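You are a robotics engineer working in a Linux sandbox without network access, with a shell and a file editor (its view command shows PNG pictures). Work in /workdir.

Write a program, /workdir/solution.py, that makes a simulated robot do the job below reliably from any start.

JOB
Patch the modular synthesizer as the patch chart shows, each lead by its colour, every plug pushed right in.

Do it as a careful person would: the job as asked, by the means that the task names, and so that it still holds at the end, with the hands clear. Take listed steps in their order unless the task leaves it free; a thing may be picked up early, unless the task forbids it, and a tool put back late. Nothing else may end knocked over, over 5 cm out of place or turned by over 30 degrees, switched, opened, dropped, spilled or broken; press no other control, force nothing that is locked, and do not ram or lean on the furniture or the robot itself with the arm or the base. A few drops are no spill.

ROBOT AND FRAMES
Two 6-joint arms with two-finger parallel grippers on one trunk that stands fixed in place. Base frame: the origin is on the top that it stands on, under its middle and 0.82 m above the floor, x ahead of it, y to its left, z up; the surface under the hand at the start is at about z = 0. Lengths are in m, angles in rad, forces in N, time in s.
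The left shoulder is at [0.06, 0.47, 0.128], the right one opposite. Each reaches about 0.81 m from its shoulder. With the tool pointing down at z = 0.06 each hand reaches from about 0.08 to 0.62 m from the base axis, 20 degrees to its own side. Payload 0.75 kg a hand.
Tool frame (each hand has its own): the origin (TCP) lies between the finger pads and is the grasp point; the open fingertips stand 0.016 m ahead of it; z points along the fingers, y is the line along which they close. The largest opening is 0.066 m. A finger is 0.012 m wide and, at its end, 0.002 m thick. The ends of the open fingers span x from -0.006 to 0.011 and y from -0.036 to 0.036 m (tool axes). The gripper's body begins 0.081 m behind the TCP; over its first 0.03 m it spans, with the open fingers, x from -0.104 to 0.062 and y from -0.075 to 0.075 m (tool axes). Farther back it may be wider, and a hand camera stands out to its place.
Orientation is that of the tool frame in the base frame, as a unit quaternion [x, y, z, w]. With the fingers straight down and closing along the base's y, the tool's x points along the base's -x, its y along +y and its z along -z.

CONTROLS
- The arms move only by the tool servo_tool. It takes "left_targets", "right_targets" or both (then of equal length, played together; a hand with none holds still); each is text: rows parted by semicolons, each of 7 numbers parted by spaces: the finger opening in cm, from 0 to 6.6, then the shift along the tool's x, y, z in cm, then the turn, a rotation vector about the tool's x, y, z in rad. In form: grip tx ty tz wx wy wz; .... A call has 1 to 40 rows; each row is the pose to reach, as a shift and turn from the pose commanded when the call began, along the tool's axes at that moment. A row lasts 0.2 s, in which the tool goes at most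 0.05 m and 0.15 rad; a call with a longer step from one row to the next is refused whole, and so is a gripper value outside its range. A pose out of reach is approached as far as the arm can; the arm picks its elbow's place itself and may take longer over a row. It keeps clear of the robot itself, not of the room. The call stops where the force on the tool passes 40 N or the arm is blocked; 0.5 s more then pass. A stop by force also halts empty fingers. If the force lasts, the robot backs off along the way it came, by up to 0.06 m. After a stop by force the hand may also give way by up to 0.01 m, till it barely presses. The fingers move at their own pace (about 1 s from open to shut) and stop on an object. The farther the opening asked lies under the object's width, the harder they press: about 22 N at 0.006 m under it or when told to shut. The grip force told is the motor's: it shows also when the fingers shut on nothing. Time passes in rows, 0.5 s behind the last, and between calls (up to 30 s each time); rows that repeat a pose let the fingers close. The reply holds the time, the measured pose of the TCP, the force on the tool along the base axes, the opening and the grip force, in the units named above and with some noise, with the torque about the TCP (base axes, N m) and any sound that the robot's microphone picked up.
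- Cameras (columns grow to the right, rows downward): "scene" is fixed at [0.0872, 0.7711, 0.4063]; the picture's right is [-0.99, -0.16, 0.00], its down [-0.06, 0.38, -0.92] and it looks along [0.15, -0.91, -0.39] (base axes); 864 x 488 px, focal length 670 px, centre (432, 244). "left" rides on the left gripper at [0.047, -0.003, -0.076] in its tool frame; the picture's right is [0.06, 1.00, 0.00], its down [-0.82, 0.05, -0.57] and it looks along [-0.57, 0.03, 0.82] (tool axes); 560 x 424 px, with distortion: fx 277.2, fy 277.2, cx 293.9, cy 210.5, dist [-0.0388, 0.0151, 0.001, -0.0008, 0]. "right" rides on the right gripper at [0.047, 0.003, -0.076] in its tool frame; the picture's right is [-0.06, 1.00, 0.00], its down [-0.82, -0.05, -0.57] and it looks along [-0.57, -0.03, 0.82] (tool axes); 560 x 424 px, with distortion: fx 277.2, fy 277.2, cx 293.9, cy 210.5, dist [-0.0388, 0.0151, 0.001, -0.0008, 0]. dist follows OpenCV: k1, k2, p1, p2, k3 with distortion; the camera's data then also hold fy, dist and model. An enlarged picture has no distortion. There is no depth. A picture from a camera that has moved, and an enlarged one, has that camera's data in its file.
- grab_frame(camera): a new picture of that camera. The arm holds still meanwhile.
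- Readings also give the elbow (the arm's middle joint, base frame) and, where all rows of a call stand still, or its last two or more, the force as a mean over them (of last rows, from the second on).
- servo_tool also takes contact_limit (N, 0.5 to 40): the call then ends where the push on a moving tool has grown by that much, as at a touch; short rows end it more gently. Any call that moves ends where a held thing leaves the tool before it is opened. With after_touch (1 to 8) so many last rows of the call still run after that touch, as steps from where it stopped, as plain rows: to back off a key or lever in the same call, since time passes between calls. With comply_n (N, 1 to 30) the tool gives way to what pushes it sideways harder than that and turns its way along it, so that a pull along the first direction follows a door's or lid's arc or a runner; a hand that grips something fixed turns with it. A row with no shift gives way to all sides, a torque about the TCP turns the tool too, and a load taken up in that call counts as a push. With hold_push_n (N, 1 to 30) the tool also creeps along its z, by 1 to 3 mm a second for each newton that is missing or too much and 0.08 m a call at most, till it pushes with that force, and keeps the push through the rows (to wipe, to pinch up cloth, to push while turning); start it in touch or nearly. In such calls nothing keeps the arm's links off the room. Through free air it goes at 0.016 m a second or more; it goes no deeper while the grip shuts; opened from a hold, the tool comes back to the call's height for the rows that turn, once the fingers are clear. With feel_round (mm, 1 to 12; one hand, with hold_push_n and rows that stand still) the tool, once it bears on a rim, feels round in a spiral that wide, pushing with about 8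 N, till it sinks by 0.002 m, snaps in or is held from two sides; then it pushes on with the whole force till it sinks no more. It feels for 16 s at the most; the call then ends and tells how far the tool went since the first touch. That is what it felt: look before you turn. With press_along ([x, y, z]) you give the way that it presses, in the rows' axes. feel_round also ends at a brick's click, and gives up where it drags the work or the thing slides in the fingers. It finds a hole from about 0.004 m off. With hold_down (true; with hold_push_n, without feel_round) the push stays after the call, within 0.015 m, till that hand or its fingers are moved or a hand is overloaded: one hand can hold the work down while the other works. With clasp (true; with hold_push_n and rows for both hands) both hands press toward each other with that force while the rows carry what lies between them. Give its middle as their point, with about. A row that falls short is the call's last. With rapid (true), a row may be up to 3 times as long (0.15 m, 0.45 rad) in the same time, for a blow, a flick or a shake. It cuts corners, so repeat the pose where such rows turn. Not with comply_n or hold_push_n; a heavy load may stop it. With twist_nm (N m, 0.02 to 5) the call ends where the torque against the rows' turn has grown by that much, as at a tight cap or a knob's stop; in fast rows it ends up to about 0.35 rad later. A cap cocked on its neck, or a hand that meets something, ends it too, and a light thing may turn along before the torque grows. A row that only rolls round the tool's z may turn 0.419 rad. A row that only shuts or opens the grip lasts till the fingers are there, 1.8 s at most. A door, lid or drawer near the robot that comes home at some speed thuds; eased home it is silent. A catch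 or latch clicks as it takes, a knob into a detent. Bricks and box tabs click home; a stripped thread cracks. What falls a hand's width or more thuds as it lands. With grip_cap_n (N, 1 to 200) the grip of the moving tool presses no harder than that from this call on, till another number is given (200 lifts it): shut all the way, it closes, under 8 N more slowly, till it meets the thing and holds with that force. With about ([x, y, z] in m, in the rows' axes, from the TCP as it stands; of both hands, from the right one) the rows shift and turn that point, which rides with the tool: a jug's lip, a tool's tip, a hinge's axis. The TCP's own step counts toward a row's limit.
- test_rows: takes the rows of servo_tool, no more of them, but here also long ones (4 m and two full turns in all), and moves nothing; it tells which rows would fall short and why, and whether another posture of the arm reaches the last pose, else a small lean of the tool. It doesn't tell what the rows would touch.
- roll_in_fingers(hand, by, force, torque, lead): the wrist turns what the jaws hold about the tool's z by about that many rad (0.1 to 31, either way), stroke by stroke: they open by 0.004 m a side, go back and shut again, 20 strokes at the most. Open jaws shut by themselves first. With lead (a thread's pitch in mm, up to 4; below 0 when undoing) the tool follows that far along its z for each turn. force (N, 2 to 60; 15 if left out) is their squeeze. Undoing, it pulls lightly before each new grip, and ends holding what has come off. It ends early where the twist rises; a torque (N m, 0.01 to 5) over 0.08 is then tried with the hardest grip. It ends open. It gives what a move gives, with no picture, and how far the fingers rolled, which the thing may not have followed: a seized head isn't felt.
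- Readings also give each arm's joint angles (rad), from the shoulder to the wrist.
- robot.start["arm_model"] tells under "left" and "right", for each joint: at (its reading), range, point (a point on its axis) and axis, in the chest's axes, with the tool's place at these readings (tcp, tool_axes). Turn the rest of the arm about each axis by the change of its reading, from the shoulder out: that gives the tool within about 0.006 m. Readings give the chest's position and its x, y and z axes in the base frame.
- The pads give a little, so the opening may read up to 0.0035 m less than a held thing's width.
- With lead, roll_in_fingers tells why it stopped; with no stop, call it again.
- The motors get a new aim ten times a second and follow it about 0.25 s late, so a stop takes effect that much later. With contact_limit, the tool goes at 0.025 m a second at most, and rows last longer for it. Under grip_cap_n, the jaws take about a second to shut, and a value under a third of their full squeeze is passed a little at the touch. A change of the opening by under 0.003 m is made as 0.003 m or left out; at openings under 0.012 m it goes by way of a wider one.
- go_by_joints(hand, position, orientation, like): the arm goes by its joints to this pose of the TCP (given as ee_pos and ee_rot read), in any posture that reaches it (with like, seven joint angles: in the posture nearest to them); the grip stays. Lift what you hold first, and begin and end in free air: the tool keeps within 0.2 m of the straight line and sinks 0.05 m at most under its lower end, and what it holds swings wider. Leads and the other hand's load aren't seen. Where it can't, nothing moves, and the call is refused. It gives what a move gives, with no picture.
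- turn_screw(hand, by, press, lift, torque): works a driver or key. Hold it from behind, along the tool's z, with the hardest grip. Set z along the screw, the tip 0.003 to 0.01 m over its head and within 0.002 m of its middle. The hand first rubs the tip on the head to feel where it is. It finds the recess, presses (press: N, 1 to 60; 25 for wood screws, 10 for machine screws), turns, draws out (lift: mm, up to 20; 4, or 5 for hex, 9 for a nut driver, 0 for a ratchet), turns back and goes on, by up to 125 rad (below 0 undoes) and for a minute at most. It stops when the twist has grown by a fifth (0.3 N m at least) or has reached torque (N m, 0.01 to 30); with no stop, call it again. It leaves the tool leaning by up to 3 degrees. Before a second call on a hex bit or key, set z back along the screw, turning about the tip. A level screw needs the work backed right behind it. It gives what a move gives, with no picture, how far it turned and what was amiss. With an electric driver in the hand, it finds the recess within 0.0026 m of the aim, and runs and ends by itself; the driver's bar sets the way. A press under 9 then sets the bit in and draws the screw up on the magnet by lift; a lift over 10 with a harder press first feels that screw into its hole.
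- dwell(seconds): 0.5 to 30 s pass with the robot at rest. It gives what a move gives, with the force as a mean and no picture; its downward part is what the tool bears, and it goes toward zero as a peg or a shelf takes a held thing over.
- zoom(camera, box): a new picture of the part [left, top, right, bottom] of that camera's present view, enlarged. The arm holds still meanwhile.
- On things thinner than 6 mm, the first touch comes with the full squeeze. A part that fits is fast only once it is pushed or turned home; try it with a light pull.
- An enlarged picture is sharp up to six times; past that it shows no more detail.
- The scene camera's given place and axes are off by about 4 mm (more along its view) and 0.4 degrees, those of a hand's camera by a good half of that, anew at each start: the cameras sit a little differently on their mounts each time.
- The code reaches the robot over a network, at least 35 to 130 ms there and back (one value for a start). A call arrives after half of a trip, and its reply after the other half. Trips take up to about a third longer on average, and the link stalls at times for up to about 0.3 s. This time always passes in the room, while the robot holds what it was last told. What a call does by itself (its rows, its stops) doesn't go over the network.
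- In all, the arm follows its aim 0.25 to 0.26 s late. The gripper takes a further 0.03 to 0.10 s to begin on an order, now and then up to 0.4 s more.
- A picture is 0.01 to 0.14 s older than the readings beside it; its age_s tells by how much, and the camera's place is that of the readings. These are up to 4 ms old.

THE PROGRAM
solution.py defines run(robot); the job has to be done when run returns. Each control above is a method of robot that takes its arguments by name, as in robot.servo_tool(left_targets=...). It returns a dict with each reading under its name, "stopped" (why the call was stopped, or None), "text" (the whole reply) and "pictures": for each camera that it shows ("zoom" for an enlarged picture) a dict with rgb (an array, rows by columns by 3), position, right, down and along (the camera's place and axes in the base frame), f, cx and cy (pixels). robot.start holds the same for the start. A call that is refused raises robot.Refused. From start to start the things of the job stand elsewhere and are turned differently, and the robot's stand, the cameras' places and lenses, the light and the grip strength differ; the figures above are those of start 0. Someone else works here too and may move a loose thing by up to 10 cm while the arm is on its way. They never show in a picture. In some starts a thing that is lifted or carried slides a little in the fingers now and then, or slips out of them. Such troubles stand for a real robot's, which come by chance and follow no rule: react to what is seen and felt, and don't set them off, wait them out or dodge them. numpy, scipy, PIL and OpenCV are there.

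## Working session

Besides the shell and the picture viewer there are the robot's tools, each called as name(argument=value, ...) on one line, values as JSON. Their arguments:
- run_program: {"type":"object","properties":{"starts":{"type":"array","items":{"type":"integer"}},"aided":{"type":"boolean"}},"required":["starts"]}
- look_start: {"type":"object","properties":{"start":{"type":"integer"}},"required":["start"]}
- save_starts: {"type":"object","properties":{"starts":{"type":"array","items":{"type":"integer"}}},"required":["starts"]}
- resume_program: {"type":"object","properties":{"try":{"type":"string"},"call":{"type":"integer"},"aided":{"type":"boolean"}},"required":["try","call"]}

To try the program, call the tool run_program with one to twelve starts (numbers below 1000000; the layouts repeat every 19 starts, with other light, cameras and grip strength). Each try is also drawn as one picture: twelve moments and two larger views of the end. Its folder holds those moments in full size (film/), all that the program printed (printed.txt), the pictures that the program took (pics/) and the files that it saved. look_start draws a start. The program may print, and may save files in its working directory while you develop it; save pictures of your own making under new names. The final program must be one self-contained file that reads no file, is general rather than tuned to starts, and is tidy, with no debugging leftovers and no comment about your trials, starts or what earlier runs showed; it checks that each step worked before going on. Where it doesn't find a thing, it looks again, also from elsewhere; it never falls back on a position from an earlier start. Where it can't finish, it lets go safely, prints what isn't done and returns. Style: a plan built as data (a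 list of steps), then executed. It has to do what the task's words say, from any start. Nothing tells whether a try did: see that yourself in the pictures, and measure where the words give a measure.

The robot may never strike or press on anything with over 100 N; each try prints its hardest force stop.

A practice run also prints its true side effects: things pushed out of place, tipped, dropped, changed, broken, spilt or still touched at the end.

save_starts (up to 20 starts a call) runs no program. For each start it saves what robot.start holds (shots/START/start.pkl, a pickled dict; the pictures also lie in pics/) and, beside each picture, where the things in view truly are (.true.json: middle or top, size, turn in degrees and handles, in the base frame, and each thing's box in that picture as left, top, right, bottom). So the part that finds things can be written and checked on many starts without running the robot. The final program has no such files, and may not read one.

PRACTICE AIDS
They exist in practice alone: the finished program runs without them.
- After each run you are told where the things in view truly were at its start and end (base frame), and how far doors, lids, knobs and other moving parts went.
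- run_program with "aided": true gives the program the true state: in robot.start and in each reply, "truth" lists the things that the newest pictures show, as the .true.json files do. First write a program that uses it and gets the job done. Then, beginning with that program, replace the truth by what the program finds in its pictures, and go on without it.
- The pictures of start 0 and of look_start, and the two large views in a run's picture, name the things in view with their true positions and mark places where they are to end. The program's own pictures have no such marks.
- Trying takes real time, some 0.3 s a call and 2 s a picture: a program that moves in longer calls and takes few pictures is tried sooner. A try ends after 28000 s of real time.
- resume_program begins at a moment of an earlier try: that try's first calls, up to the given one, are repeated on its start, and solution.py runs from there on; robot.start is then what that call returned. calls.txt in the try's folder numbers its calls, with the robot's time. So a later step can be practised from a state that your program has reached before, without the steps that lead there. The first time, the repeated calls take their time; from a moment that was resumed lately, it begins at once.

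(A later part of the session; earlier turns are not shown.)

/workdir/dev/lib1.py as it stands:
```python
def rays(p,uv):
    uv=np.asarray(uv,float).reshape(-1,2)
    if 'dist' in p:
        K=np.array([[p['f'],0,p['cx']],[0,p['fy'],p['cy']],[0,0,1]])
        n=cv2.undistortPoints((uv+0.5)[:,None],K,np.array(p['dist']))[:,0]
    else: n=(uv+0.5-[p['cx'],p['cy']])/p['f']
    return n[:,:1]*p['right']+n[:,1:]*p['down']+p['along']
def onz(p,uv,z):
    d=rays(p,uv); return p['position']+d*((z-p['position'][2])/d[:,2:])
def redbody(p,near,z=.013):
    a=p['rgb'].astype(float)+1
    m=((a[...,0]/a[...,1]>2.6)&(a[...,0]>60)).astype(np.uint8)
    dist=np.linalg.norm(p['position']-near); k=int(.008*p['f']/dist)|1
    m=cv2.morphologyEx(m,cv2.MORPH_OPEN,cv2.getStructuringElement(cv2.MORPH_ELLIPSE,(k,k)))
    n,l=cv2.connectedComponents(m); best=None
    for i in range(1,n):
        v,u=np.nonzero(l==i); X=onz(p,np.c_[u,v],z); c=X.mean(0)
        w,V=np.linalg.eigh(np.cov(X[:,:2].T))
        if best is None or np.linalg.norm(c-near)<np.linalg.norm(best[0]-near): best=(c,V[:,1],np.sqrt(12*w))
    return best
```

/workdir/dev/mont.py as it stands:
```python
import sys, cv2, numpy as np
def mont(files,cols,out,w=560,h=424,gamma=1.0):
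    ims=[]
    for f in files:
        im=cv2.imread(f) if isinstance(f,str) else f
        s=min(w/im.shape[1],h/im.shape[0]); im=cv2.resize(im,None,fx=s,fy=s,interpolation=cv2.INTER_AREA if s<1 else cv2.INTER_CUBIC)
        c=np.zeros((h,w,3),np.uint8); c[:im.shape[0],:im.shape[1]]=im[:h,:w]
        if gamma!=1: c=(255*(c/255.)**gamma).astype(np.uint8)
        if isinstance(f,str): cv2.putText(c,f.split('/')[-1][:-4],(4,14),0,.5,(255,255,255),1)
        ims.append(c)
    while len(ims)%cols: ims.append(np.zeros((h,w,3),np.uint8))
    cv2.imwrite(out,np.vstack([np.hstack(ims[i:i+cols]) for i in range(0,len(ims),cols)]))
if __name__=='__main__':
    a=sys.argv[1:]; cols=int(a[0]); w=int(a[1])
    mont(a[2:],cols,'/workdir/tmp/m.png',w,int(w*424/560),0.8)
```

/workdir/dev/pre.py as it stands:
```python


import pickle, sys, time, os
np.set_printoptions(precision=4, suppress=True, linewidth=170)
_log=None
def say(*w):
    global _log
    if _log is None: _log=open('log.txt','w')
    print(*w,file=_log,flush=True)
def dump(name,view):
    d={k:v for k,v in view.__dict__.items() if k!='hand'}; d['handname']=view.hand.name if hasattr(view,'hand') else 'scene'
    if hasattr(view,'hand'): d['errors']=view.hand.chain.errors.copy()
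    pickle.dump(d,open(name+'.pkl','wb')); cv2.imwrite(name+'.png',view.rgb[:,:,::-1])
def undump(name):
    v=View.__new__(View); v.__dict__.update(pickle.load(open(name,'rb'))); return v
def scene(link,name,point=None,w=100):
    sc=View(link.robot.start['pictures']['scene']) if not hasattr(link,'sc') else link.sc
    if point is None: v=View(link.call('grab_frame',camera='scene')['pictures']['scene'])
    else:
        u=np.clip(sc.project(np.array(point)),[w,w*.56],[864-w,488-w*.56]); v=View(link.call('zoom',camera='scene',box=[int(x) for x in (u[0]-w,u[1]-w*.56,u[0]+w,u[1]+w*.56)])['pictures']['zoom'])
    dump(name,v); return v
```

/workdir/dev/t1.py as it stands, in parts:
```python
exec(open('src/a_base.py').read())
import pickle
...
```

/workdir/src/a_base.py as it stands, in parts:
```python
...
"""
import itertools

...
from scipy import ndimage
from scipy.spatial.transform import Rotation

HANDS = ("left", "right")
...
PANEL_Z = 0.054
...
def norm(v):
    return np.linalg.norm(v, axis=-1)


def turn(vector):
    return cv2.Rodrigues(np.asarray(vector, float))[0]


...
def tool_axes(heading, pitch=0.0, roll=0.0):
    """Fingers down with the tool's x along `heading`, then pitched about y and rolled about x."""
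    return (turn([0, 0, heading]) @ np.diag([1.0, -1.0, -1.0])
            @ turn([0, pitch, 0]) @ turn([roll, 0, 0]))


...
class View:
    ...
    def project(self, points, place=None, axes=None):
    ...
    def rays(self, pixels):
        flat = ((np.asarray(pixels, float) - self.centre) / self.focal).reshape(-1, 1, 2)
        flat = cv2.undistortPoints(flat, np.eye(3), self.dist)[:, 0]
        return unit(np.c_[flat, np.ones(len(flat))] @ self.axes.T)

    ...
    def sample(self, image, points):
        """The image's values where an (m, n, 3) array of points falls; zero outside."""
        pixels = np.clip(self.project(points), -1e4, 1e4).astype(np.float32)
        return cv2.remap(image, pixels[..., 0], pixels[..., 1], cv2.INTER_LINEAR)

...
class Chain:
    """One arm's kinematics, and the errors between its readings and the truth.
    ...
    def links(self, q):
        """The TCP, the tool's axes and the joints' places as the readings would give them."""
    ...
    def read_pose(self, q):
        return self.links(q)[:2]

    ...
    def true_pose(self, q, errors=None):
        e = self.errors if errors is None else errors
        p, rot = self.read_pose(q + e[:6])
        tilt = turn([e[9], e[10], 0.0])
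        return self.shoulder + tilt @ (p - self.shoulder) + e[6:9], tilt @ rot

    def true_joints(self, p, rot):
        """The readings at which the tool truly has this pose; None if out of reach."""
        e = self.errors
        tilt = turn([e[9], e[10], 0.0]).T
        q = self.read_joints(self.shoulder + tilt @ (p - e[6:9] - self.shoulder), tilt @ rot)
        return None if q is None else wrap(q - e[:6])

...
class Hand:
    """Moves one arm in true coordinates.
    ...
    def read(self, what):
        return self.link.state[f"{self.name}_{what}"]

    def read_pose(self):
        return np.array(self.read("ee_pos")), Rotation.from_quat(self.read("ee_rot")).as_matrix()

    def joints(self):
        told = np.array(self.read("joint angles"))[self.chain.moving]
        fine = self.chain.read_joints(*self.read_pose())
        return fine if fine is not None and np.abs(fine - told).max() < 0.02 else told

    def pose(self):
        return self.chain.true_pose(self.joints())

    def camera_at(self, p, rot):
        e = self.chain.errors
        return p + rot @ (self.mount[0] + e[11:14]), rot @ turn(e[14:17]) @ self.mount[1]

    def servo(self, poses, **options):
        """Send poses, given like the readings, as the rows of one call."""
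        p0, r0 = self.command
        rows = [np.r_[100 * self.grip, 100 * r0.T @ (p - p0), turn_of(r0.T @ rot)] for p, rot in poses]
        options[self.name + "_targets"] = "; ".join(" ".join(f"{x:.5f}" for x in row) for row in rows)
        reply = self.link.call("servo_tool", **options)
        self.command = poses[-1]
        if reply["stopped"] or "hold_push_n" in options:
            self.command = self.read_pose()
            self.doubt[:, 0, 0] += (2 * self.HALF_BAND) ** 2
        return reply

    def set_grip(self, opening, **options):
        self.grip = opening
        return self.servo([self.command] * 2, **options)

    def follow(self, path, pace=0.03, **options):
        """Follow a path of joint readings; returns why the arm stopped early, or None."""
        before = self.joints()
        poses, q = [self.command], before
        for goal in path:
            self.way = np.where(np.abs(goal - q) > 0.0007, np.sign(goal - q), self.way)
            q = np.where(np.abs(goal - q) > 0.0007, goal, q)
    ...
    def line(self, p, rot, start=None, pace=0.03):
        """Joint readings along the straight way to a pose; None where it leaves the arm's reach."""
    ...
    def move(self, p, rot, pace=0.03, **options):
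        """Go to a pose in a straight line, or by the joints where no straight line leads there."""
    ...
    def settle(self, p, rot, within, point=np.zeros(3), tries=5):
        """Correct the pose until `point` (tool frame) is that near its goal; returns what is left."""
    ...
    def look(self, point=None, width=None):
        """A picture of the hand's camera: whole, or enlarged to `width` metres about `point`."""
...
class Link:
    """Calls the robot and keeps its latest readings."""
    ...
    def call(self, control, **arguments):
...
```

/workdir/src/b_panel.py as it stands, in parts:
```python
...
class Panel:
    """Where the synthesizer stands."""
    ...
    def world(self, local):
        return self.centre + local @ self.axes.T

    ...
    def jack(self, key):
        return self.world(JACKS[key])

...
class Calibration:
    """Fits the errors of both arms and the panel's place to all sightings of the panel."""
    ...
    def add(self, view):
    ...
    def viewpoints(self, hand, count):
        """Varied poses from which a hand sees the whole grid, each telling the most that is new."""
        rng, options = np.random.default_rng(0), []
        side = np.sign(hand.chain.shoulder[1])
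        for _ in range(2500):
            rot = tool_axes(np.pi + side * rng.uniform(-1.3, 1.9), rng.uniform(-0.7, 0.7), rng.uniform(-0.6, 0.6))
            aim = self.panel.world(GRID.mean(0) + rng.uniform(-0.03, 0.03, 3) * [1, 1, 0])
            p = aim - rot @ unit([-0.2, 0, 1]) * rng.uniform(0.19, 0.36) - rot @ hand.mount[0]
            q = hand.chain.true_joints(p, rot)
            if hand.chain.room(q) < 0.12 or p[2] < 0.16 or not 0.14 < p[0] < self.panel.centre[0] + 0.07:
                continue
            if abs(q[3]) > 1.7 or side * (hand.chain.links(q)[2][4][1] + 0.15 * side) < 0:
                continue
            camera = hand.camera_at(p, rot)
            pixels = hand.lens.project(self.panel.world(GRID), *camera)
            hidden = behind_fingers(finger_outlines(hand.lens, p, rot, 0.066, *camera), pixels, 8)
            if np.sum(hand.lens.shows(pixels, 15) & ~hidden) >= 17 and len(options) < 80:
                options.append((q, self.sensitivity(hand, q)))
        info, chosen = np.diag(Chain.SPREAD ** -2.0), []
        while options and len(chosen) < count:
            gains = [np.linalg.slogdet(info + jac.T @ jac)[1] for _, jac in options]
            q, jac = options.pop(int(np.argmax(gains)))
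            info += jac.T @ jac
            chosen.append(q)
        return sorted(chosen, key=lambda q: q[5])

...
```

```bash
cd /workdir/runs/009_start0; python3 /workdir/dev/mont.py 2 800 two0.3_0.png two0.3_2.png two0.6_0.png; cd /workdir; python3 - <<'E'
import sys; sys.path.insert(0,'dev')
import numpy as np
exec(open('dev/an2.py').read().split("if __name__")[0]) if False else None
import json,glob
for s in range(19):
    for f in sorted(glob.glob(f'shots/{s}/pics/*.true.json')):
        d=json.load(open(f)); d=d if isinstance(d,list) else d.get('things',d)
        t=[t for t in d if 'synth' in t['name']]
        if t: print(s,t[0]['centre'],t[0].get('yaw')); break
E
```

```text
1 [0.286, -0.105, 0.037] -88.0
```

View /workdir/tmp/m.png

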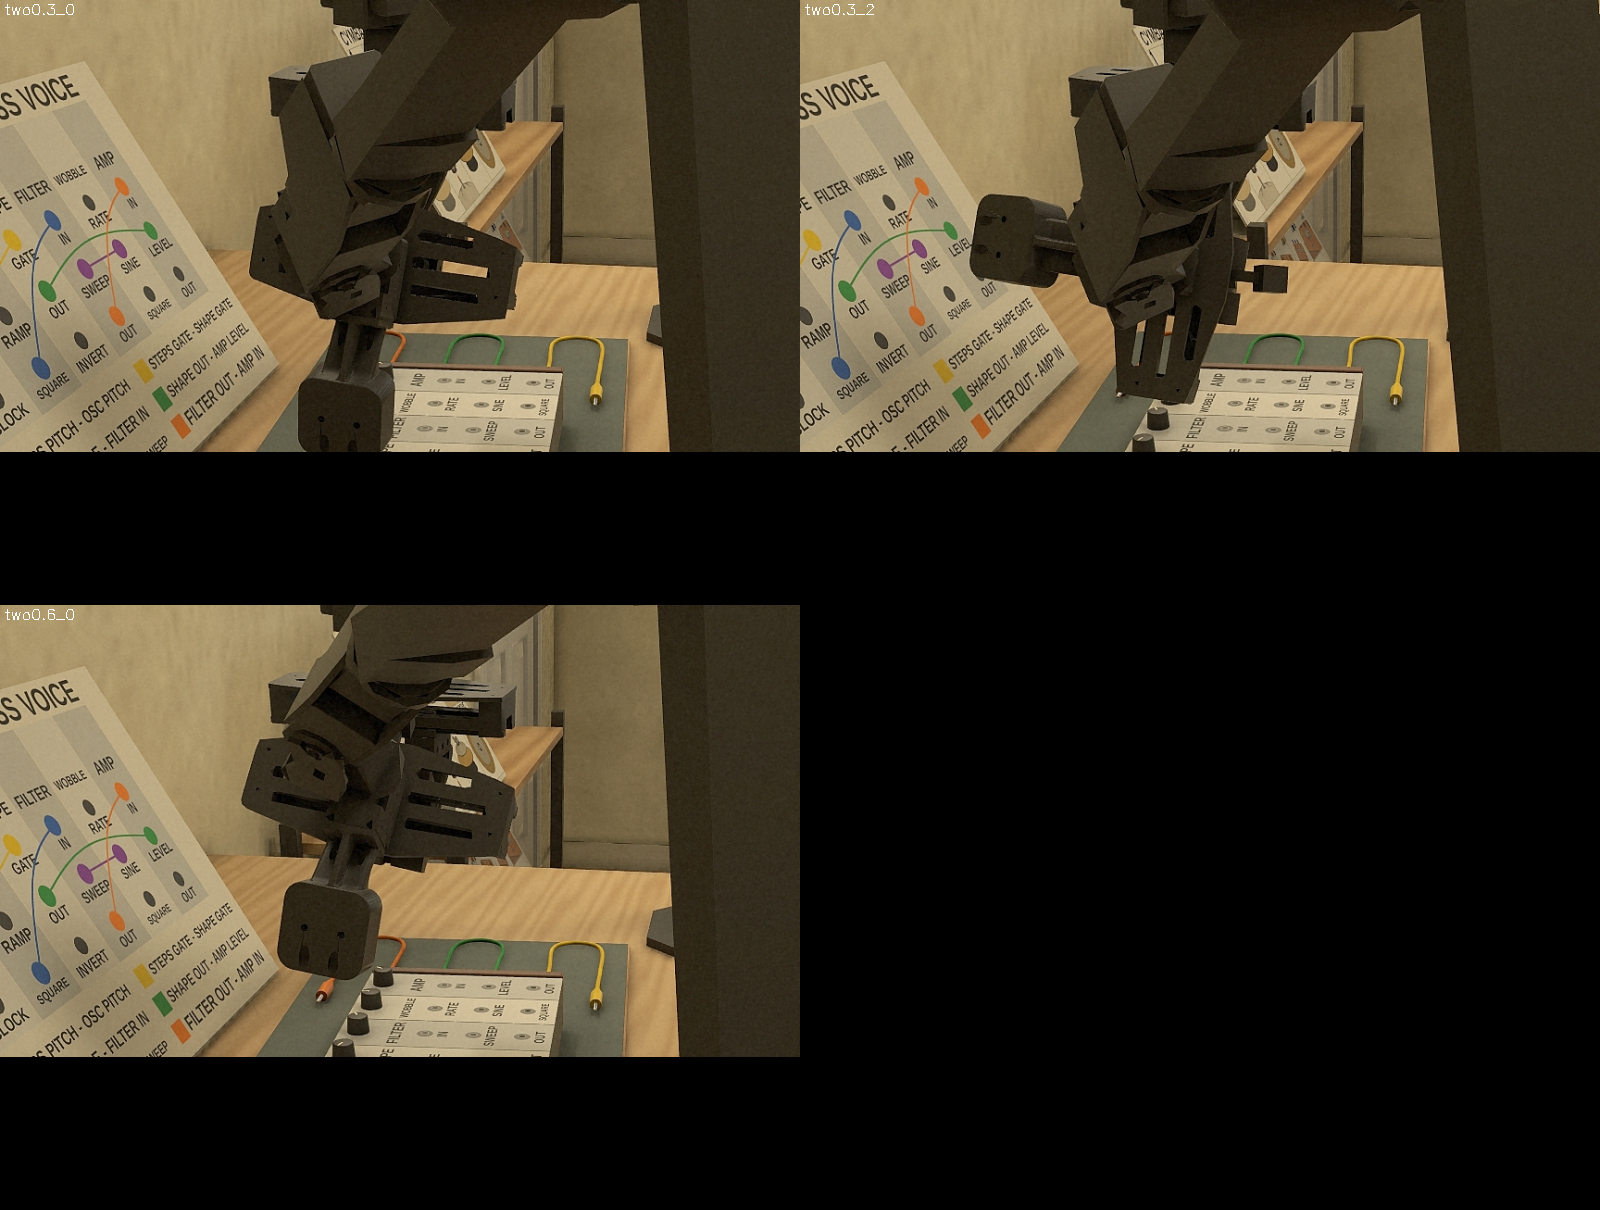

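```bash
cd /workdir; python3 - <<'E'
s=open('src/a_base.py').read()
s=s.replace('''        self.command = poses[-1]
        if reply["stopped"] or "hold_push_n" in options:
            self.command = self.read_pose()
            self.doubt[:, 0, 0] += (2 * self.HALF_BAND) ** 2
        return reply
''','''        self.command = poses[-1]
        if "out of reach" in reply["text"] and not reply["stopped"]:
            reply["stopped"] = "out of reach"
        if reply["stopped"] or "hold_push_n" in options:
            self.command = self.read_pose()
            self.doubt[:, 0, 0] += (2 * self.HALF_BAND) ** 2
        return reply

    def take_up_command(self):
        """Give the present pose as an absolute command, so that the command is known again."""
        p, rot = self.chain.read_pose(self.joints() + self.lead[:, 0])
        reply = self.link.call("go_by_joints", hand=self.name, position=list(p),
                               orientation=list(Rotation.from_matrix(rot).as_quat()), like=self.read("joint angles"))
        self.command = p, rot
        return reply
''')
open('src/a_base.py','w').write(s)
s=open('src/b_panel.py').read()
s=s.replace('''            if abs(q[3]) > 1.7 or side * (hand.chain.links(q)[2][4][1] + 0.15 * side) < 0:
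                continue
''','''            wrist = hand.chain.links(q)[2][4]
            if abs(q[3]) > 1.7 or q[0] > 1.25 or min(norm(wrist[:2]), norm(p[:2])) < 0.21:
                continue
''')
open('src/b_panel.py','w').write(s)
E
cat > dev/calib.py <<'E'
def extra(r):
    return [l for l in r['text'].split('\n') if not any(l.startswith(k) for k in ('t:','left_','right_','chest','left joints','right joints'))]
def park(hand):
    side=np.sign(hand.chain.shoulder[1])
    hand.move(np.array([.3,side*.42,.25]),tool_axes(np.pi))
def calibrate(link,hands,n=8):
    cal=Calibration(hands); L,R=hands['left'],hands['right']
    park(L)
    for h in ('right','left'):
        hand=hands[h]
        if cal.panel is None:
            hand.move(np.array([.24,-.1,.26]),tool_axes(np.pi,.25)); v=hand.look(); say(cal.add(v),cal.panel.stand)
        qs=cal.viewpoints(hand,n)
        for i,q in enumerate(qs):
            p,rot=hand.chain.true_pose(q); st=hand.move(p,rot); err=hand.pose()[0]-p; v=hand.look()
            ok=cal.add(v); say(h,i,np.round(q,1),st,'moveerr',np.round(err*1000,1),ok,cal.panel.stand,np.round(cal.worst.max(),1))
        say(np.round(hand.chain.errors*1000,1)); say(np.round(hand.lead.T*1000,1))
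        park(hand)
    pickle.dump(({h:hands[h].chain.errors for h in HANDS},cal.panel.stand),open('cal.pkl','wb'))
    return cal
def load_cal(hands,f):
    e,st=pickle.load(open(f,'rb'))
    for h in HANDS: hands[h].chain.errors=e[h]
    return Panel(*st)
E
cat > dev/e7.py <<'E'
def run(robot):
    link=Link(robot); hands={h:Hand(link,h) for h in HANDS}
    L,R=hands['left'],hands['right']
    cal=calibrate(link,hands)
    for k in range(2):
        before=R.read_pose()[0]; r=R.take_up_command(); say('takeup',extra(r),r['t'],np.round(1000*(R.read_pose()[0]-before),1),np.round(1000*(R.read_pose()[0]-R.command[0]),1))
        p=np.array([.3,-.3+.05*k,.25]); R.move(p,tool_axes(np.pi)); say(np.round(1000*(R.pose()[0]-p),1))
    # the right gripper seen from the left camera
    pa=np.array([.32,-.08,.22])
    for name,hd,op in (('side',np.pi,0.01),('front',np.pi/2,0.01),('diag',3*np.pi/4,0.0)):
        R.grip=op; R.move(pa,tool_axes(hd))
        B=tool_axes(np.pi/2,-1.0); tgt=pa+[0,0,.08]; cam,ax=L.camera_at(np.zeros(3),B)
        L.move(tgt-ax[:,2]*.3-cam,B)
        for nm,v in ((name,L.look(tgt,.3)),(name+'z',L.look(pa,.06))):
            v.other=R.pose(); v.other_open=R.read('width'); dump(nm,v)
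    park(R)
    L.move(np.array([cal.panel.centre[0]+.03,cal.panel.centre[1]+.04,.25]),tool_axes(np.pi,-.5)); dump('chart0',L.look())
    P=cal.panel.world(np.array([-.008,.2045,.013-PANEL_Z])); yaw=cal.panel.stand[2]
    for i,(hd,pitch,roll,dz) in enumerate([(np.pi,0,0,.06),(np.pi,.3,0,.06),(-np.pi/2-.8,0,0,.05),(-np.pi/2,0,0,.05),(-np.pi/2,.4,0,.05)]):
        rot=tool_axes(hd+yaw,pitch,roll); p=P-rot@[.012,0,dz]
        L.move(p+[0,0,.03],rot); L.move(p,rot); e0=L.pose()[0]-p; say('miss',np.round(e0*1000,1),np.round(1000*L.settle(p,rot,.0004),2))
        dump(f'plug{i}',L.look(P,.07)); dump(f'plugraw{i}',L.look())
    L.move(p+[0,0,.12],rot)
    p=cal.panel.jack((1,1))+[0,0,.07]; L.move(p+[0,.08,.05],tool_axes(np.pi)); L.move(p,tool_axes(np.pi)); dump('jz',L.look(cal.panel.jack((1,1)),.14)); dump('jraw',L.look()); dump('jzz',L.look(cal.panel.jack((1,1)),.03))
    L.set_grip(0.0); p,rot=L.pose(); dump('tipz',L.look(p+rot@[0,0,.016],.04)); dump('tipraw',L.look())
E
cat src/a_base.py src/b_panel.py dev/pre.py dev/calib.py dev/e7.py > solution.py
```

```text
(no output)
```

run_program(starts=[0], aided=true)

```text
start 0: the program ran to its end; ended at 147 s after 102 calls; force stops 0; side effects: none; picture: runs/010_start0/film.png
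truly, at the start (base frame, m): red patch lead middle [0.176, 0.257, 0.01]; red plug middle [0.161, 0.162, 0.013], turned 98.0 degrees; red plug middle [0.205, 0.165, 0.013], turned 59.0 degrees; yellow patch lead middle [0.219, -0.338, 0.01]; yellow plug middle [0.19, -0.246, 0.013], turned 110.0 degrees; blue patch lead middle [0.268, 0.264, 0.01]; blue plug middle [0.253, 0.168, 0.013], turned 153.0 degrees; blue plug middle [0.297, 0.172, 0.013], turned 52.0 degrees; green patch lead middle [0.311, -0.332, 0.01]; green plug middle [0.282, -0.24, 0.013], turned 100.0 degrees; green plug middle [0.326, -0.236, 0.013], turned 106.0 degrees; purple patch lead middle [0.36, 0.27, 0.01]; purple plug middle [0.345, 0.175, 0.013], turned 101.0 degrees; purple plug middle [0.388, 0.178, 0.013], turned 143.0 degrees; orange patch lead middle [0.402, -0.325, 0.01]; orange plug middle [0.374, -0.233, 0.013], turned 110.0 degrees
truly, at the end (base frame, m): red patch lead middle [0.176, 0.257, 0.01]; red plug middle [0.161, 0.162, 0.013], turned 98.0 degrees; red plug middle [0.205, 0.165, 0.013], turned 59.0 degrees; yellow patch lead middle [0.219, -0.338, 0.01]; yellow plug middle [0.19, -0.246, 0.013], turned 110.0 degrees; yellow plug middle [0.234, -0.243, 0.013], turned 134.0 degrees; blue patch lead middle [0.268, 0.264, 0.01]; blue plug middle [0.253, 0.168, 0.013], turned 153.0 degrees; blue plug middle [0.297, 0.172, 0.013], turned 52.0 degrees; green patch lead middle [0.311, -0.332, 0.01]; green plug middle [0.282, -0.24, 0.013], turned 100.0 degrees; green plug middle [0.326, -0.236, 0.013], turned 106.0 degrees; purple patch lead middle [0.36, 0.27, 0.01]; purple plug middle [0.345, 0.175, 0.013], turned 101.0 degrees; purple plug middle [0.388, 0.178,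 0.013], turned 143.0 degrees; orange patch lead middle [0.402, -0.325, 0.01]
```

```bash
cd /workdir/runs; cat $(ls -d 0* | tail -1)/log.txt
```

```text
True [ 0.2675 -0.0337  0.118 ]
right 0 [ 0.4 -0.4  2.1  0.8  1.3 -0.7] None moveerr [-1.2 -1.3  3.5] True [ 0.2724 -0.0392  0.0545] 0.6
right 1 [ 0.7 -0.3  2.2  0.9  0.9 -0.6] None moveerr [0.9 0.2 0.6] True [ 0.275  -0.0396  0.0599] 0.7
right 2 [0.6 0.4 1.  0.6 1.9 0.3] None moveerr [ 0.9 -0.3 -2.3] True [ 0.2749 -0.0394  0.06  ] 1.0
right 3 [ 1.2 -0.6  2.  -0.   1.2  0.4] None moveerr [-2.  -0.8  4. ] True [ 0.2746 -0.0393  0.0603] 1.1
right 4 [1.  0.4 1.2 0.4 1.5 0.8] None moveerr [-0.6  0.2 -3. ] True [ 0.2747 -0.0391  0.0609] 1.1
right 5 [1.1 0.6 0.6 0.1 1.9 1. ] None moveerr [ 0.6  0.  -0.7] True [ 0.2747 -0.039   0.0609] 1.2
right 6 [ 0.5 -0.5  2.   0.7  1.3  1.1] None moveerr [ 1.7 -0.4 -0.8] True [ 0.2745 -0.0389  0.0609] 1.2
right 7 [ 0.7 -0.1  1.6  0.6  1.3  2.4] None moveerr [-1.  -1.5  1. ] True [ 0.2744 -0.0388  0.0611] 1.2
[  0.  -10.6  -1.6 -34.8  18.1  65.6  -0.   -0.   -0.3  -2.8  10.5  -3.8  -1.6   5.   -2.6   0.6   0.4]
[[ 5.5  5.7 -9.5 -4.7 -0.4 11.5]
 [ 1.1 10.3  5.5  2.4  4.1  2.3]]
left 0 [ 0.8 -0.2  1.9  0.6  1.1 -0.1] None moveerr [-1.1  0.8 -5.3] True [ 0.2783 -0.0386  0.0532] 1.2
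left 1 [0.8 0.6 0.7 0.6 1.9 0.4] None moveerr [-1.2 -2.6 -3.5] True [ 0.276  -0.0372  0.0585] 1.2
left 2 [ 1.2 -0.3  2.   0.1  0.8  0.7] None moveerr [-0.5 -0.6  3.3] True [ 0.2756 -0.0373  0.0596] 2.0
left 3 [0.9 0.6 0.9 0.5 1.6 1. ] None moveerr [-0.4 -1.   0.2] True [ 0.2761 -0.0375  0.0583] 3.7
left 4 [ 0.6 -0.   1.7  0.8  1.4  1.1] None moveerr [ 1.7  0.4 -1.6] True [ 0.2766 -0.0372  0.0571] 3.9
left 5 [0.8 0.8 0.5 0.7 2.  1.7] None moveerr [-0.2  0.5  1.6] True [ 0.2765 -0.0373  0.0574] 4.7
left 6 [1.2 0.6 0.4 0.  2.  1.8] None moveerr [-2.1  0.9  4.4] True [ 0.2767 -0.0373  0.057 ] 4.2
left 7 [1.1 0.3 1.  0.2 1.5 2.2] None moveerr [-0.6 -1.3 -3.7] True [ 0.2766 -0.0373  0.0572] 4.1
[ 43.3  15.  -14.3 -84.6 -43.8 -30.8  -0.5  -2.3  -2.2   6.2  -7.6   0.8   1.2   0.2  -0.5   1.4  -0.1]
[[-1.  -8.1  7.4  5.7 -7.9  2.8]
 [ 1.2 20.8  8.   1.8  6.1  2.1]]
takeup [] 72.4 [ 0.6 -0.2 -0.8] [-0.3 -0.7 -1.3]
[ 1.6  0.9 -4.1]
takeup [] 75.0 [-0.1  0.4  0.1] [ 0.9 -0.1 -4. ]
[-0.6 -0.1 -0.5]
miss [0.1 0.3 1.3] [-0.51  0.47 -0.08]
miss [0.2 0.4 0.2] [ 0.07 -0.21 -0.19]
miss [-1.4 -0.   0.7] [-0.81  0.3  -0.61]
miss [ 0.1 -0.7  0.5] [ 0.33  0.33 -0.4 ]
miss [ 0.1 -0.1 -0.6] [ 0.23  0.08 -0.06]
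```

```bash
cd /workdir/runs/010_start0; python3 /workdir/dev/mont.py 3 560 side.png front.png diag.png sidez.png frontz.png diagz.png chart0.png tipz.png tipraw.png; cp /workdir/tmp/m.png /workdir/tmp/m1.png; python3 /workdir/dev/mont.py 3 560 plug0.png plug1.png plug2.png plug3.png plug4.png plugraw3.png jz.png jzz.png jraw.png
```

```text
(no output)
```

View /workdir/tmp/m1.png

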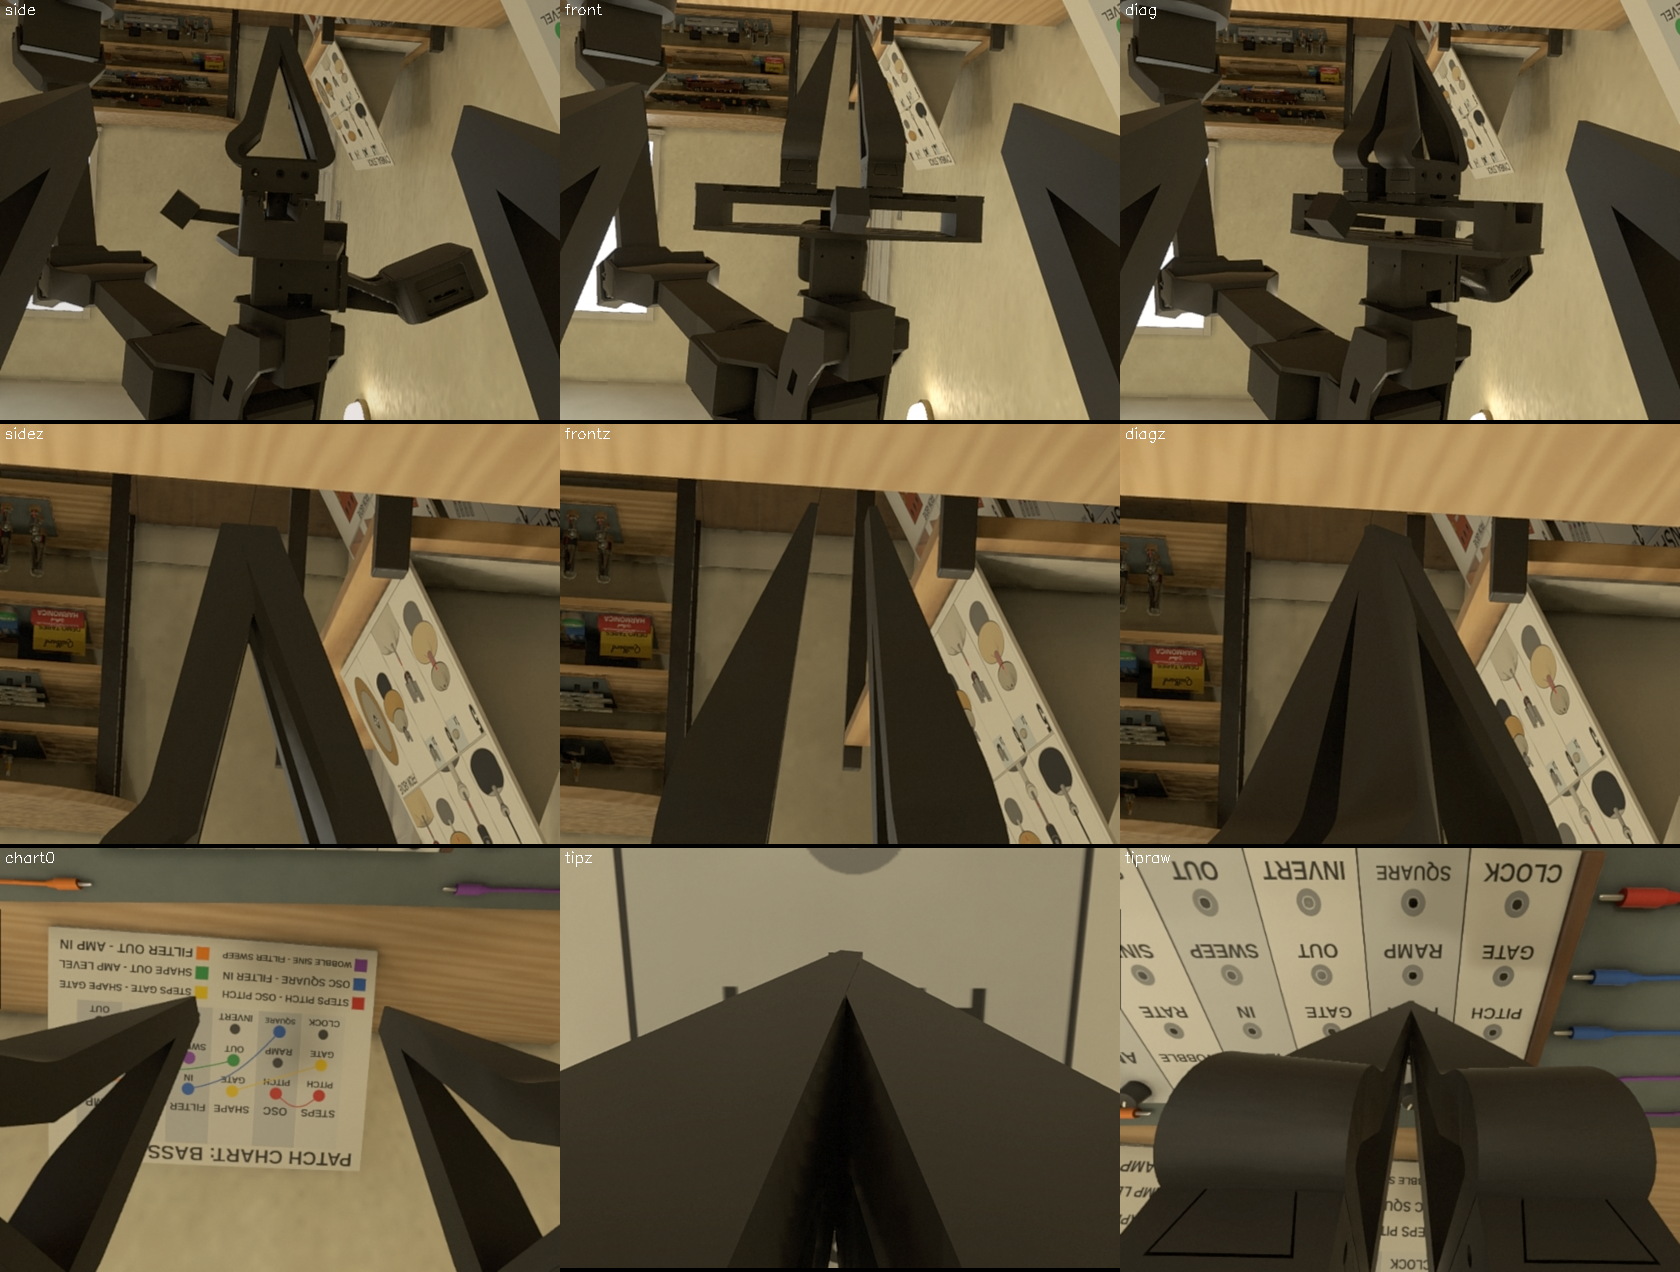

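View /workdir/tmp/m.png

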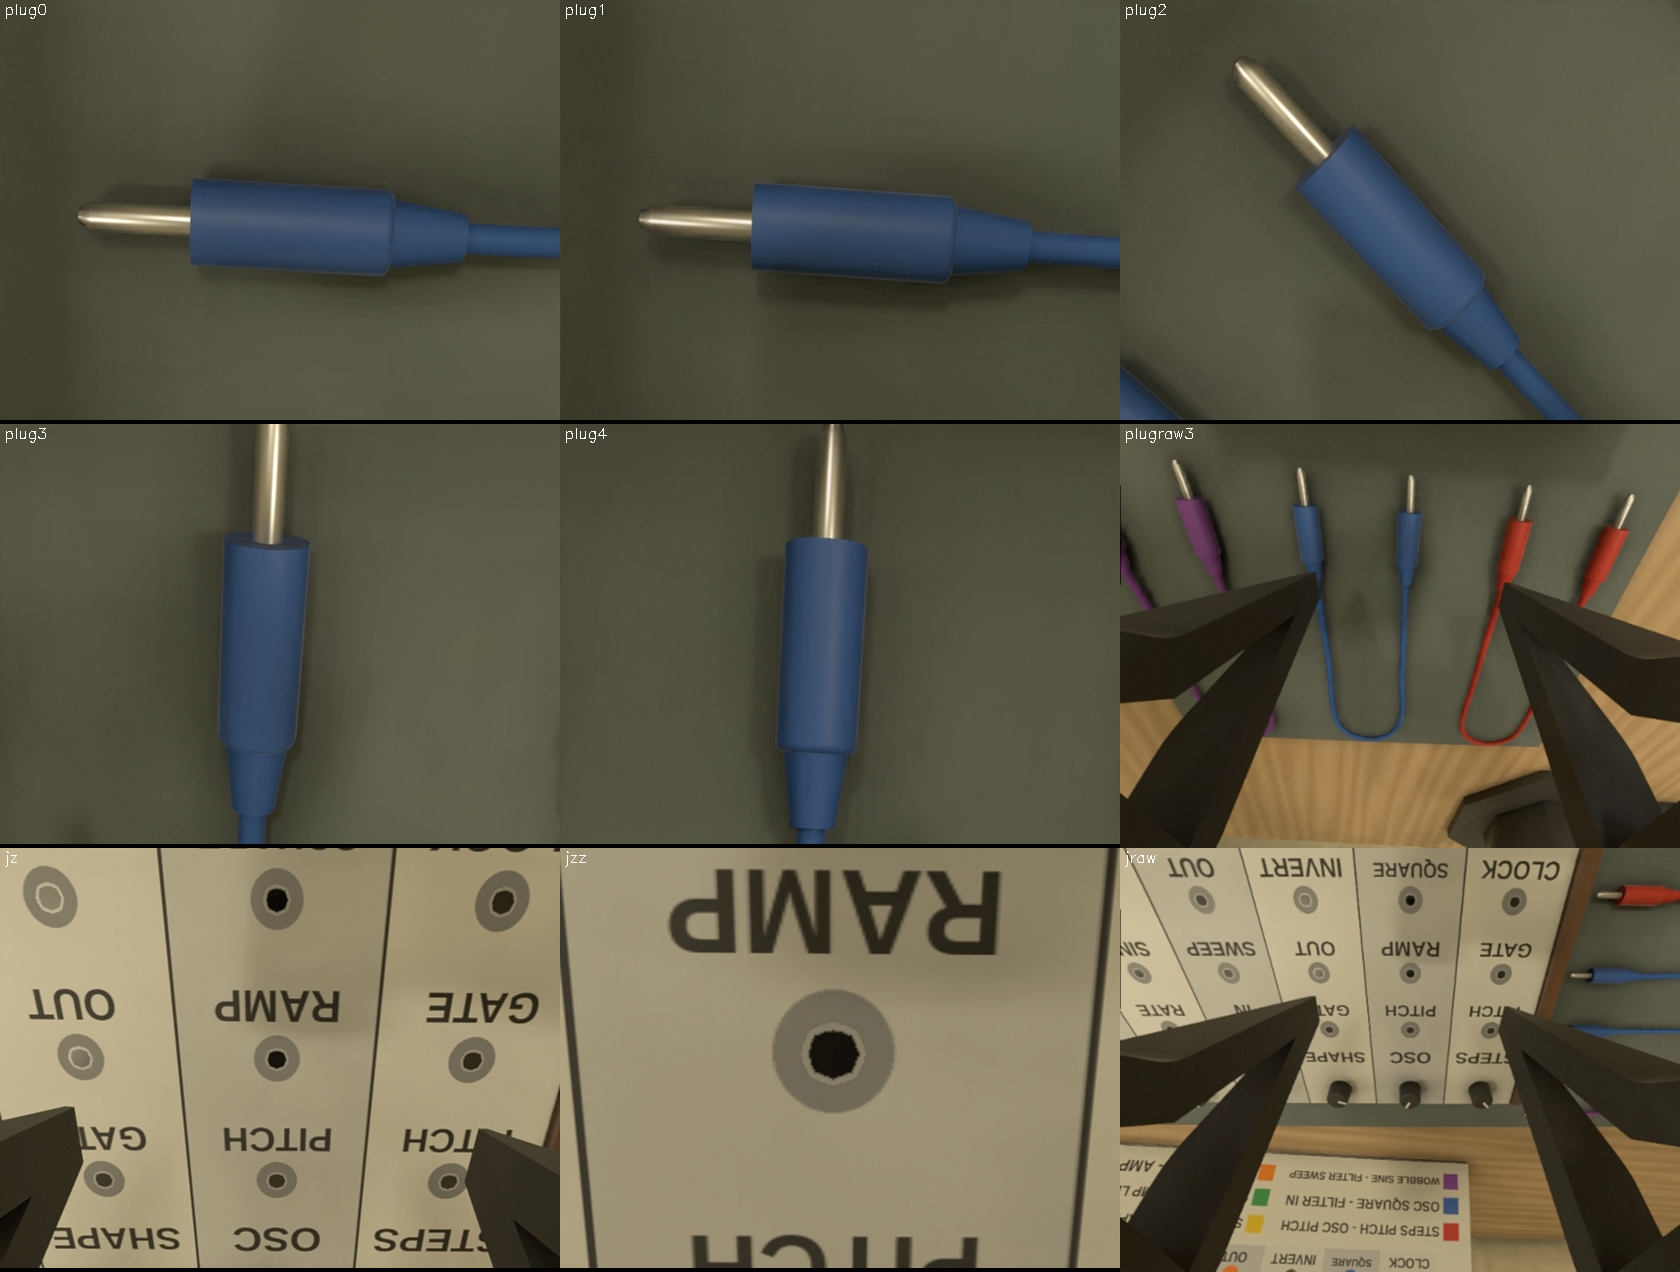

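```bash
cd /workdir; cat > dev/lib.py <<'E'
import glob,os
for _f in sorted(glob.glob('/workdir/src/*.py')): exec(open(_f).read().replace('__name__','"x"'))
exec(open('/workdir/dev/pre.py').read())
say=print
def lastrun(): return sorted(glob.glob('/workdir/runs/0*'))[-1]
def rect(v,o,ea,eb,ra,rb,step,tick):
    a=np.arange(ra[0],ra[1],step); b=np.arange(rb[0],rb[1],step)
    im=v.sample(v.rgb,o+a[None,:,None]*ea+b[:,None,None]*eb)[:,:,::-1].copy()
    im=(255*(im/255.)**.6).astype(np.uint8); ov=im.copy()
    for k in range(int(np.ceil(ra[0]/tick)),int(ra[1]/tick)+1):
        x=int(round((k*tick-ra[0])/step)); cv2.line(ov,(x,0),(x,len(b)),(0,255,255) if k==0 else (255,255,0),1); cv2.putText(im,f'{k*tick*1000:.0f}',(x+1,12),0,.35,(0,0,255),1)
    for k in range(int(np.ceil(rb[0]/tick)),int(rb[1]/tick)+1):
        y=int(round((k*tick-rb[0])/step)); cv2.line(ov,(0,y),(len(a),y),(0,255,255) if k==0 else (255,255,0),1); cv2.putText(im,f'{k*tick*1000:.0f}',(1,y-1),0,.35,(0,0,255),1)
    return cv2.addWeighted(im,.75,ov,.25,0)
def tile(ims,cols,name='/workdir/tmp/m.png'):
    h=max(i.shape[0] for i in ims); w=max(i.shape[1] for i in ims)
    ims=[np.pad(i,((0,h-i.shape[0]+2),(0,w-i.shape[1]+2),(0,0))) for i in ims]
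    ims+=[np.zeros_like(ims[0])]*(-len(ims)%cols)
    cv2.imwrite(name,np.vstack([np.hstack(ims[i:i+cols]) for i in range(0,len(ims),cols)]))
E
cat > /tmp/t.py <<'E'
exec(open('/workdir/dev/lib.py').read())
d='/workdir/runs/010_start0/'
ims=[]
for n,k,ra,rb,st,tk in (('side',0,(-.12,.09),(-.19,.02),.0004,.02),('front',1,(-.1,.11),(-.19,.02),.0004,.02),('sidez',0,(-.03,.03),(-.035,.025),.00012,.005),('frontz',1,(-.03,.03),(-.035,.025),.00012,.005)):
    v=undump(d+n+'.pkl'); p,r=v.other; print(v.other_open)
    ims.append(rect(v,p,r[:,k],r[:,2],ra,rb,st,tk))
cal=pickle.load(open(d+'cal.pkl','rb')); P=Panel(*cal[1])
for n in ('plug0','plug4'):
    v=undump(d+n+'.pkl'); ims.append(rect(v,P.world(np.array([-.008,.2045,.013-PANEL_Z])),P.axes[:,1],-P.axes[:,0],(-.03,.03),(-.015,.015),.00012,.005))
tile(ims,3)
E
python3 /tmp/t.py
```

```text
0.0091
0.0091
0.0091
0.0091
```

View /workdir/tmp/m.png

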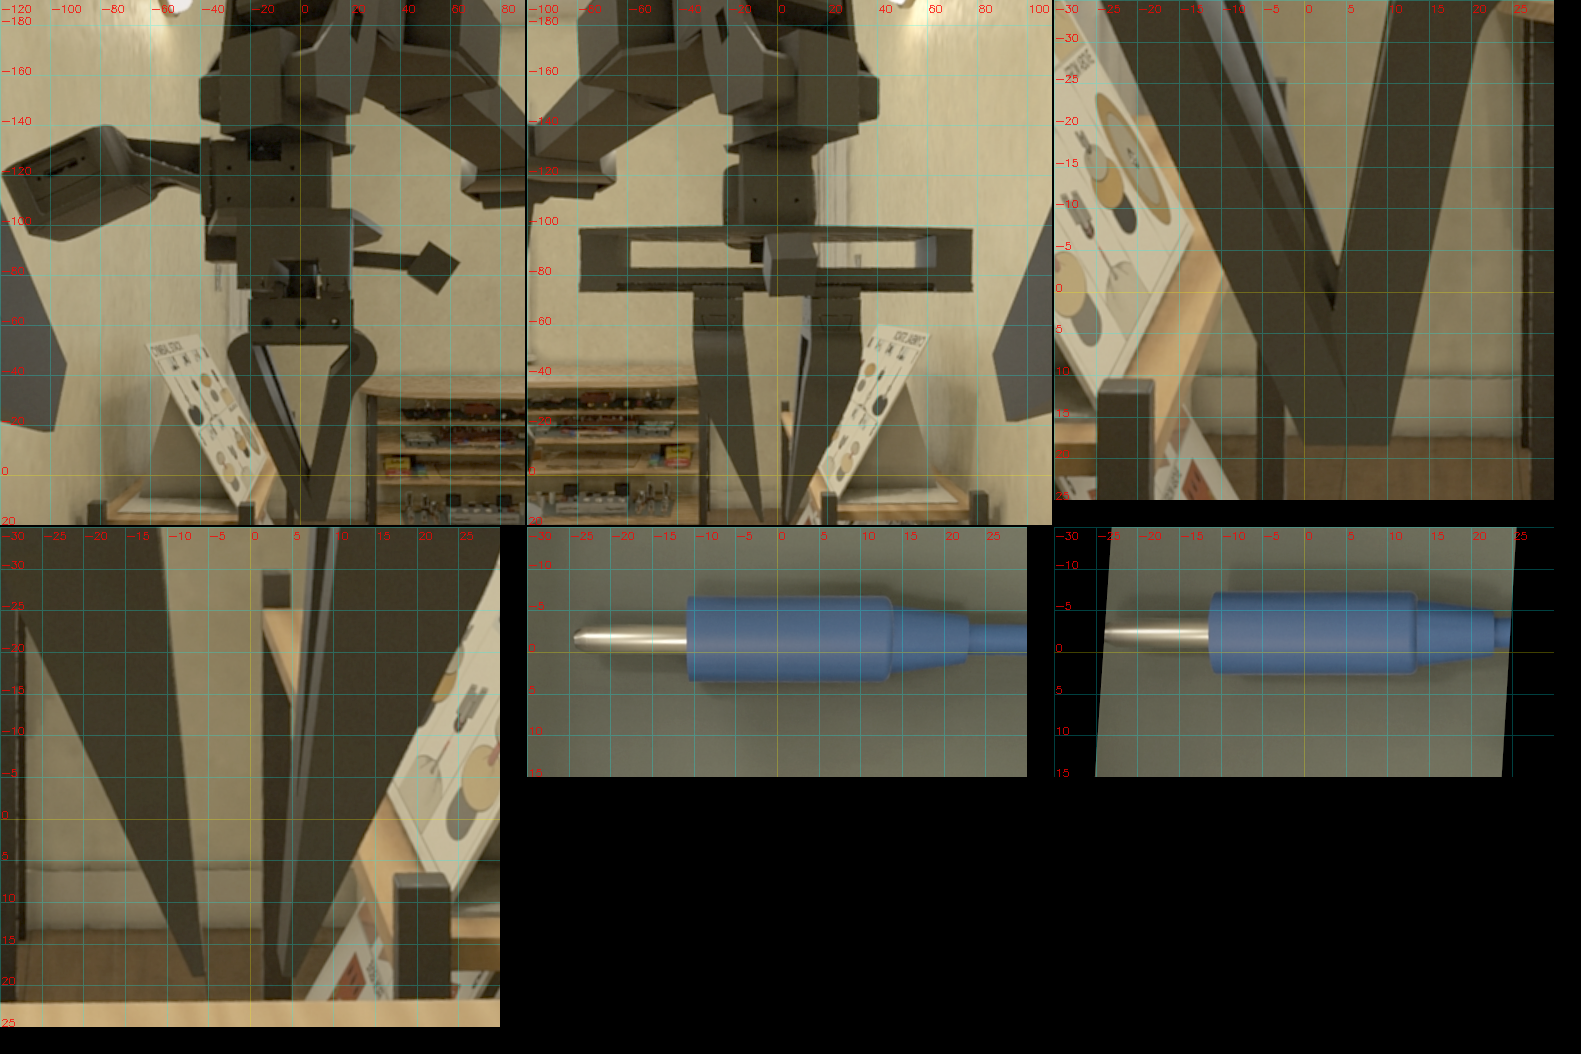

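```bash
cd /workdir; cat > src/c_solids.py <<'E'


# ---------------------------------------------------------------- keeping clear

def box(x, y, z):
    return np.array(list(itertools.product(x, y, z)))


class Body:
    """A few convex parts, each given by its corners."""

    def __init__(self, parts, fine=0.012):
        planes = [np.unique(ConvexHull(corners).equations.round(7), axis=0) for corners in parts]
        self.planes, self.firsts = np.vstack(planes), np.cumsum([0] + [len(p) for p in planes[:-1]])
        self.points = np.vstack([np.linspace(a, b, int(norm(a - b) / fine) + 2)
                                 for corners, faces in zip(parts, planes)
                                 for a, b in itertools.combinations(corners, 2)
                                 if np.sum(np.abs(np.c_[[a, b], [1, 1]] @ faces.T).max(0) < 1e-6) >= 2])

    def distance(self, points):
        """At least how far each point lies outside."""
        return np.maximum.reduceat(points @ self.planes[:, :3].T + self.planes[:, 3], self.firsts, axis=1).min(1)

    def gap(self, pose, other, other_pose=(np.zeros(3), np.eye(3))):
        shift, rot = other_pose[1].T @ (pose[0] - other_pose[0]), other_pose[1].T @ pose[1]
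        return min(other.distance(self.points @ rot.T + shift).min(), self.distance((other.points - shift) @ rot).min())


def finger_parts(opening, side):
    tip = np.vstack([box((-0.0015, 0.009), (0, 0.002), (0.016,)), box((-0.024, 0.02), (0.005, 0.024), (-0.03,))])
    root = box((-0.03, 0.031), (0.005, 0.029), (-0.074, -0.03))
    return [(part + [0, opening / 2, 0]) * [1, side, 1] for part in (tip, root)]


@functools.lru_cache(None)
def gripper(opening):
    """A hand in its tool frame: fingers, rail, the two camera housings and the wrist."""
    return Body(finger_parts(opening, 1) + finger_parts(opening, -1) + [
        box((-0.028, 0.024), (-0.076, 0.076), (-0.1, -0.074)), box((0.02, 0.063), (-0.014, 0.014), (-0.096, -0.072)),
        box((-0.118, -0.03), (-0.023, 0.023), (-0.14, -0.094)), box((-0.04, 0.04), (-0.04, 0.04), (-0.23, -0.1))])
E
sed -i 's/^import itertools/import functools\nimport itertools/; s/^from scipy.spatial.transform/from scipy.spatial import ConvexHull\nfrom scipy.spatial.transform/' src/a_base.py
cat > /tmp/t.py <<'E'
exec(open('/workdir/dev/lib.py').read())
g=gripper(0.01); print(g.points.shape,g.planes.shape)
t=time.time()
for i in range(100): x=g.gap((np.zeros(3),np.eye(3)),g,(np.array([0,0,.1]),turn([0,2.,0])))
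print(x,(time.time()-t)*10,'ms')
d='/workdir/runs/010_start0/'
ims=[]
for n in ('side','front','diag'):
    v=undump(d+n+'.pkl'); p,r=v.other; im=(255*(v.rgb[:,:,::-1]/255.)**.6).astype(np.uint8)
    for u in v.project(gripper(v.other_open).points@r.T+p): cv2.circle(im,tuple(int(round(x)) for x in u),1,(0,255,0),-1)
    ims.append(im)
for n,op in (('tipz',0),('tipraw',0),('jz',.066)):
    v=undump(d+n+'.pkl'); im=(255*(v.rgb[:,:,::-1]/255.)**.6).astype(np.uint8); print(v.opening)
    for s in (1,-1):
        pts=finger_parts(v.opening,s)[0]
        for a,b in itertools.combinations(v.project(pts@v.tool_axes.T+v.tcp),2): cv2.line(im,tuple(a.round().astype(int)),tuple(b.round().astype(int)),(0,255,0),1)
    ims.append(im)
tile(ims,3)
st=pickle.load(open('/workdir/shots/0/start.pkl','rb')); c=Chain(st,'left'); t=time.time()
for i in range(1000): q=c.true_joints(np.array([.3,.1,.2]),tool_axes(3))
print(time.time()-t,'ms ik')
# fingertip from open/closed
a=undump(d+'tipz.pkl'); b=undump(d+'jz.pkl')
def toolray(v,u): return v.tool_axes.T@(v.place-v.tcp), v.rays(np.array([u],float))[0]@v.tool_axes
print(toolray(a,(286,102.5)), toolray(b,(73.5,258.5)), toolray(b,(481,281)))
E
python3 /tmp/t.py
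```

```text
(558, 3) (48, 4)
0.06332910060523958 0.4135775566101074 ms
0.0
0.0
0.066
0.23845863342285156 ms ik
(array([ 0.0479, -0.0018, -0.0761]), array([-0.3943,  0.0157,  0.9189])) (array([ 0.0479, -0.0018, -0.0761]), array([-0.3782, -0.3052,  0.874 ])) (array([ 0.0479, -0.0018, -0.0761]), array([-0.3717,  0.3356,  0.8656]))
```

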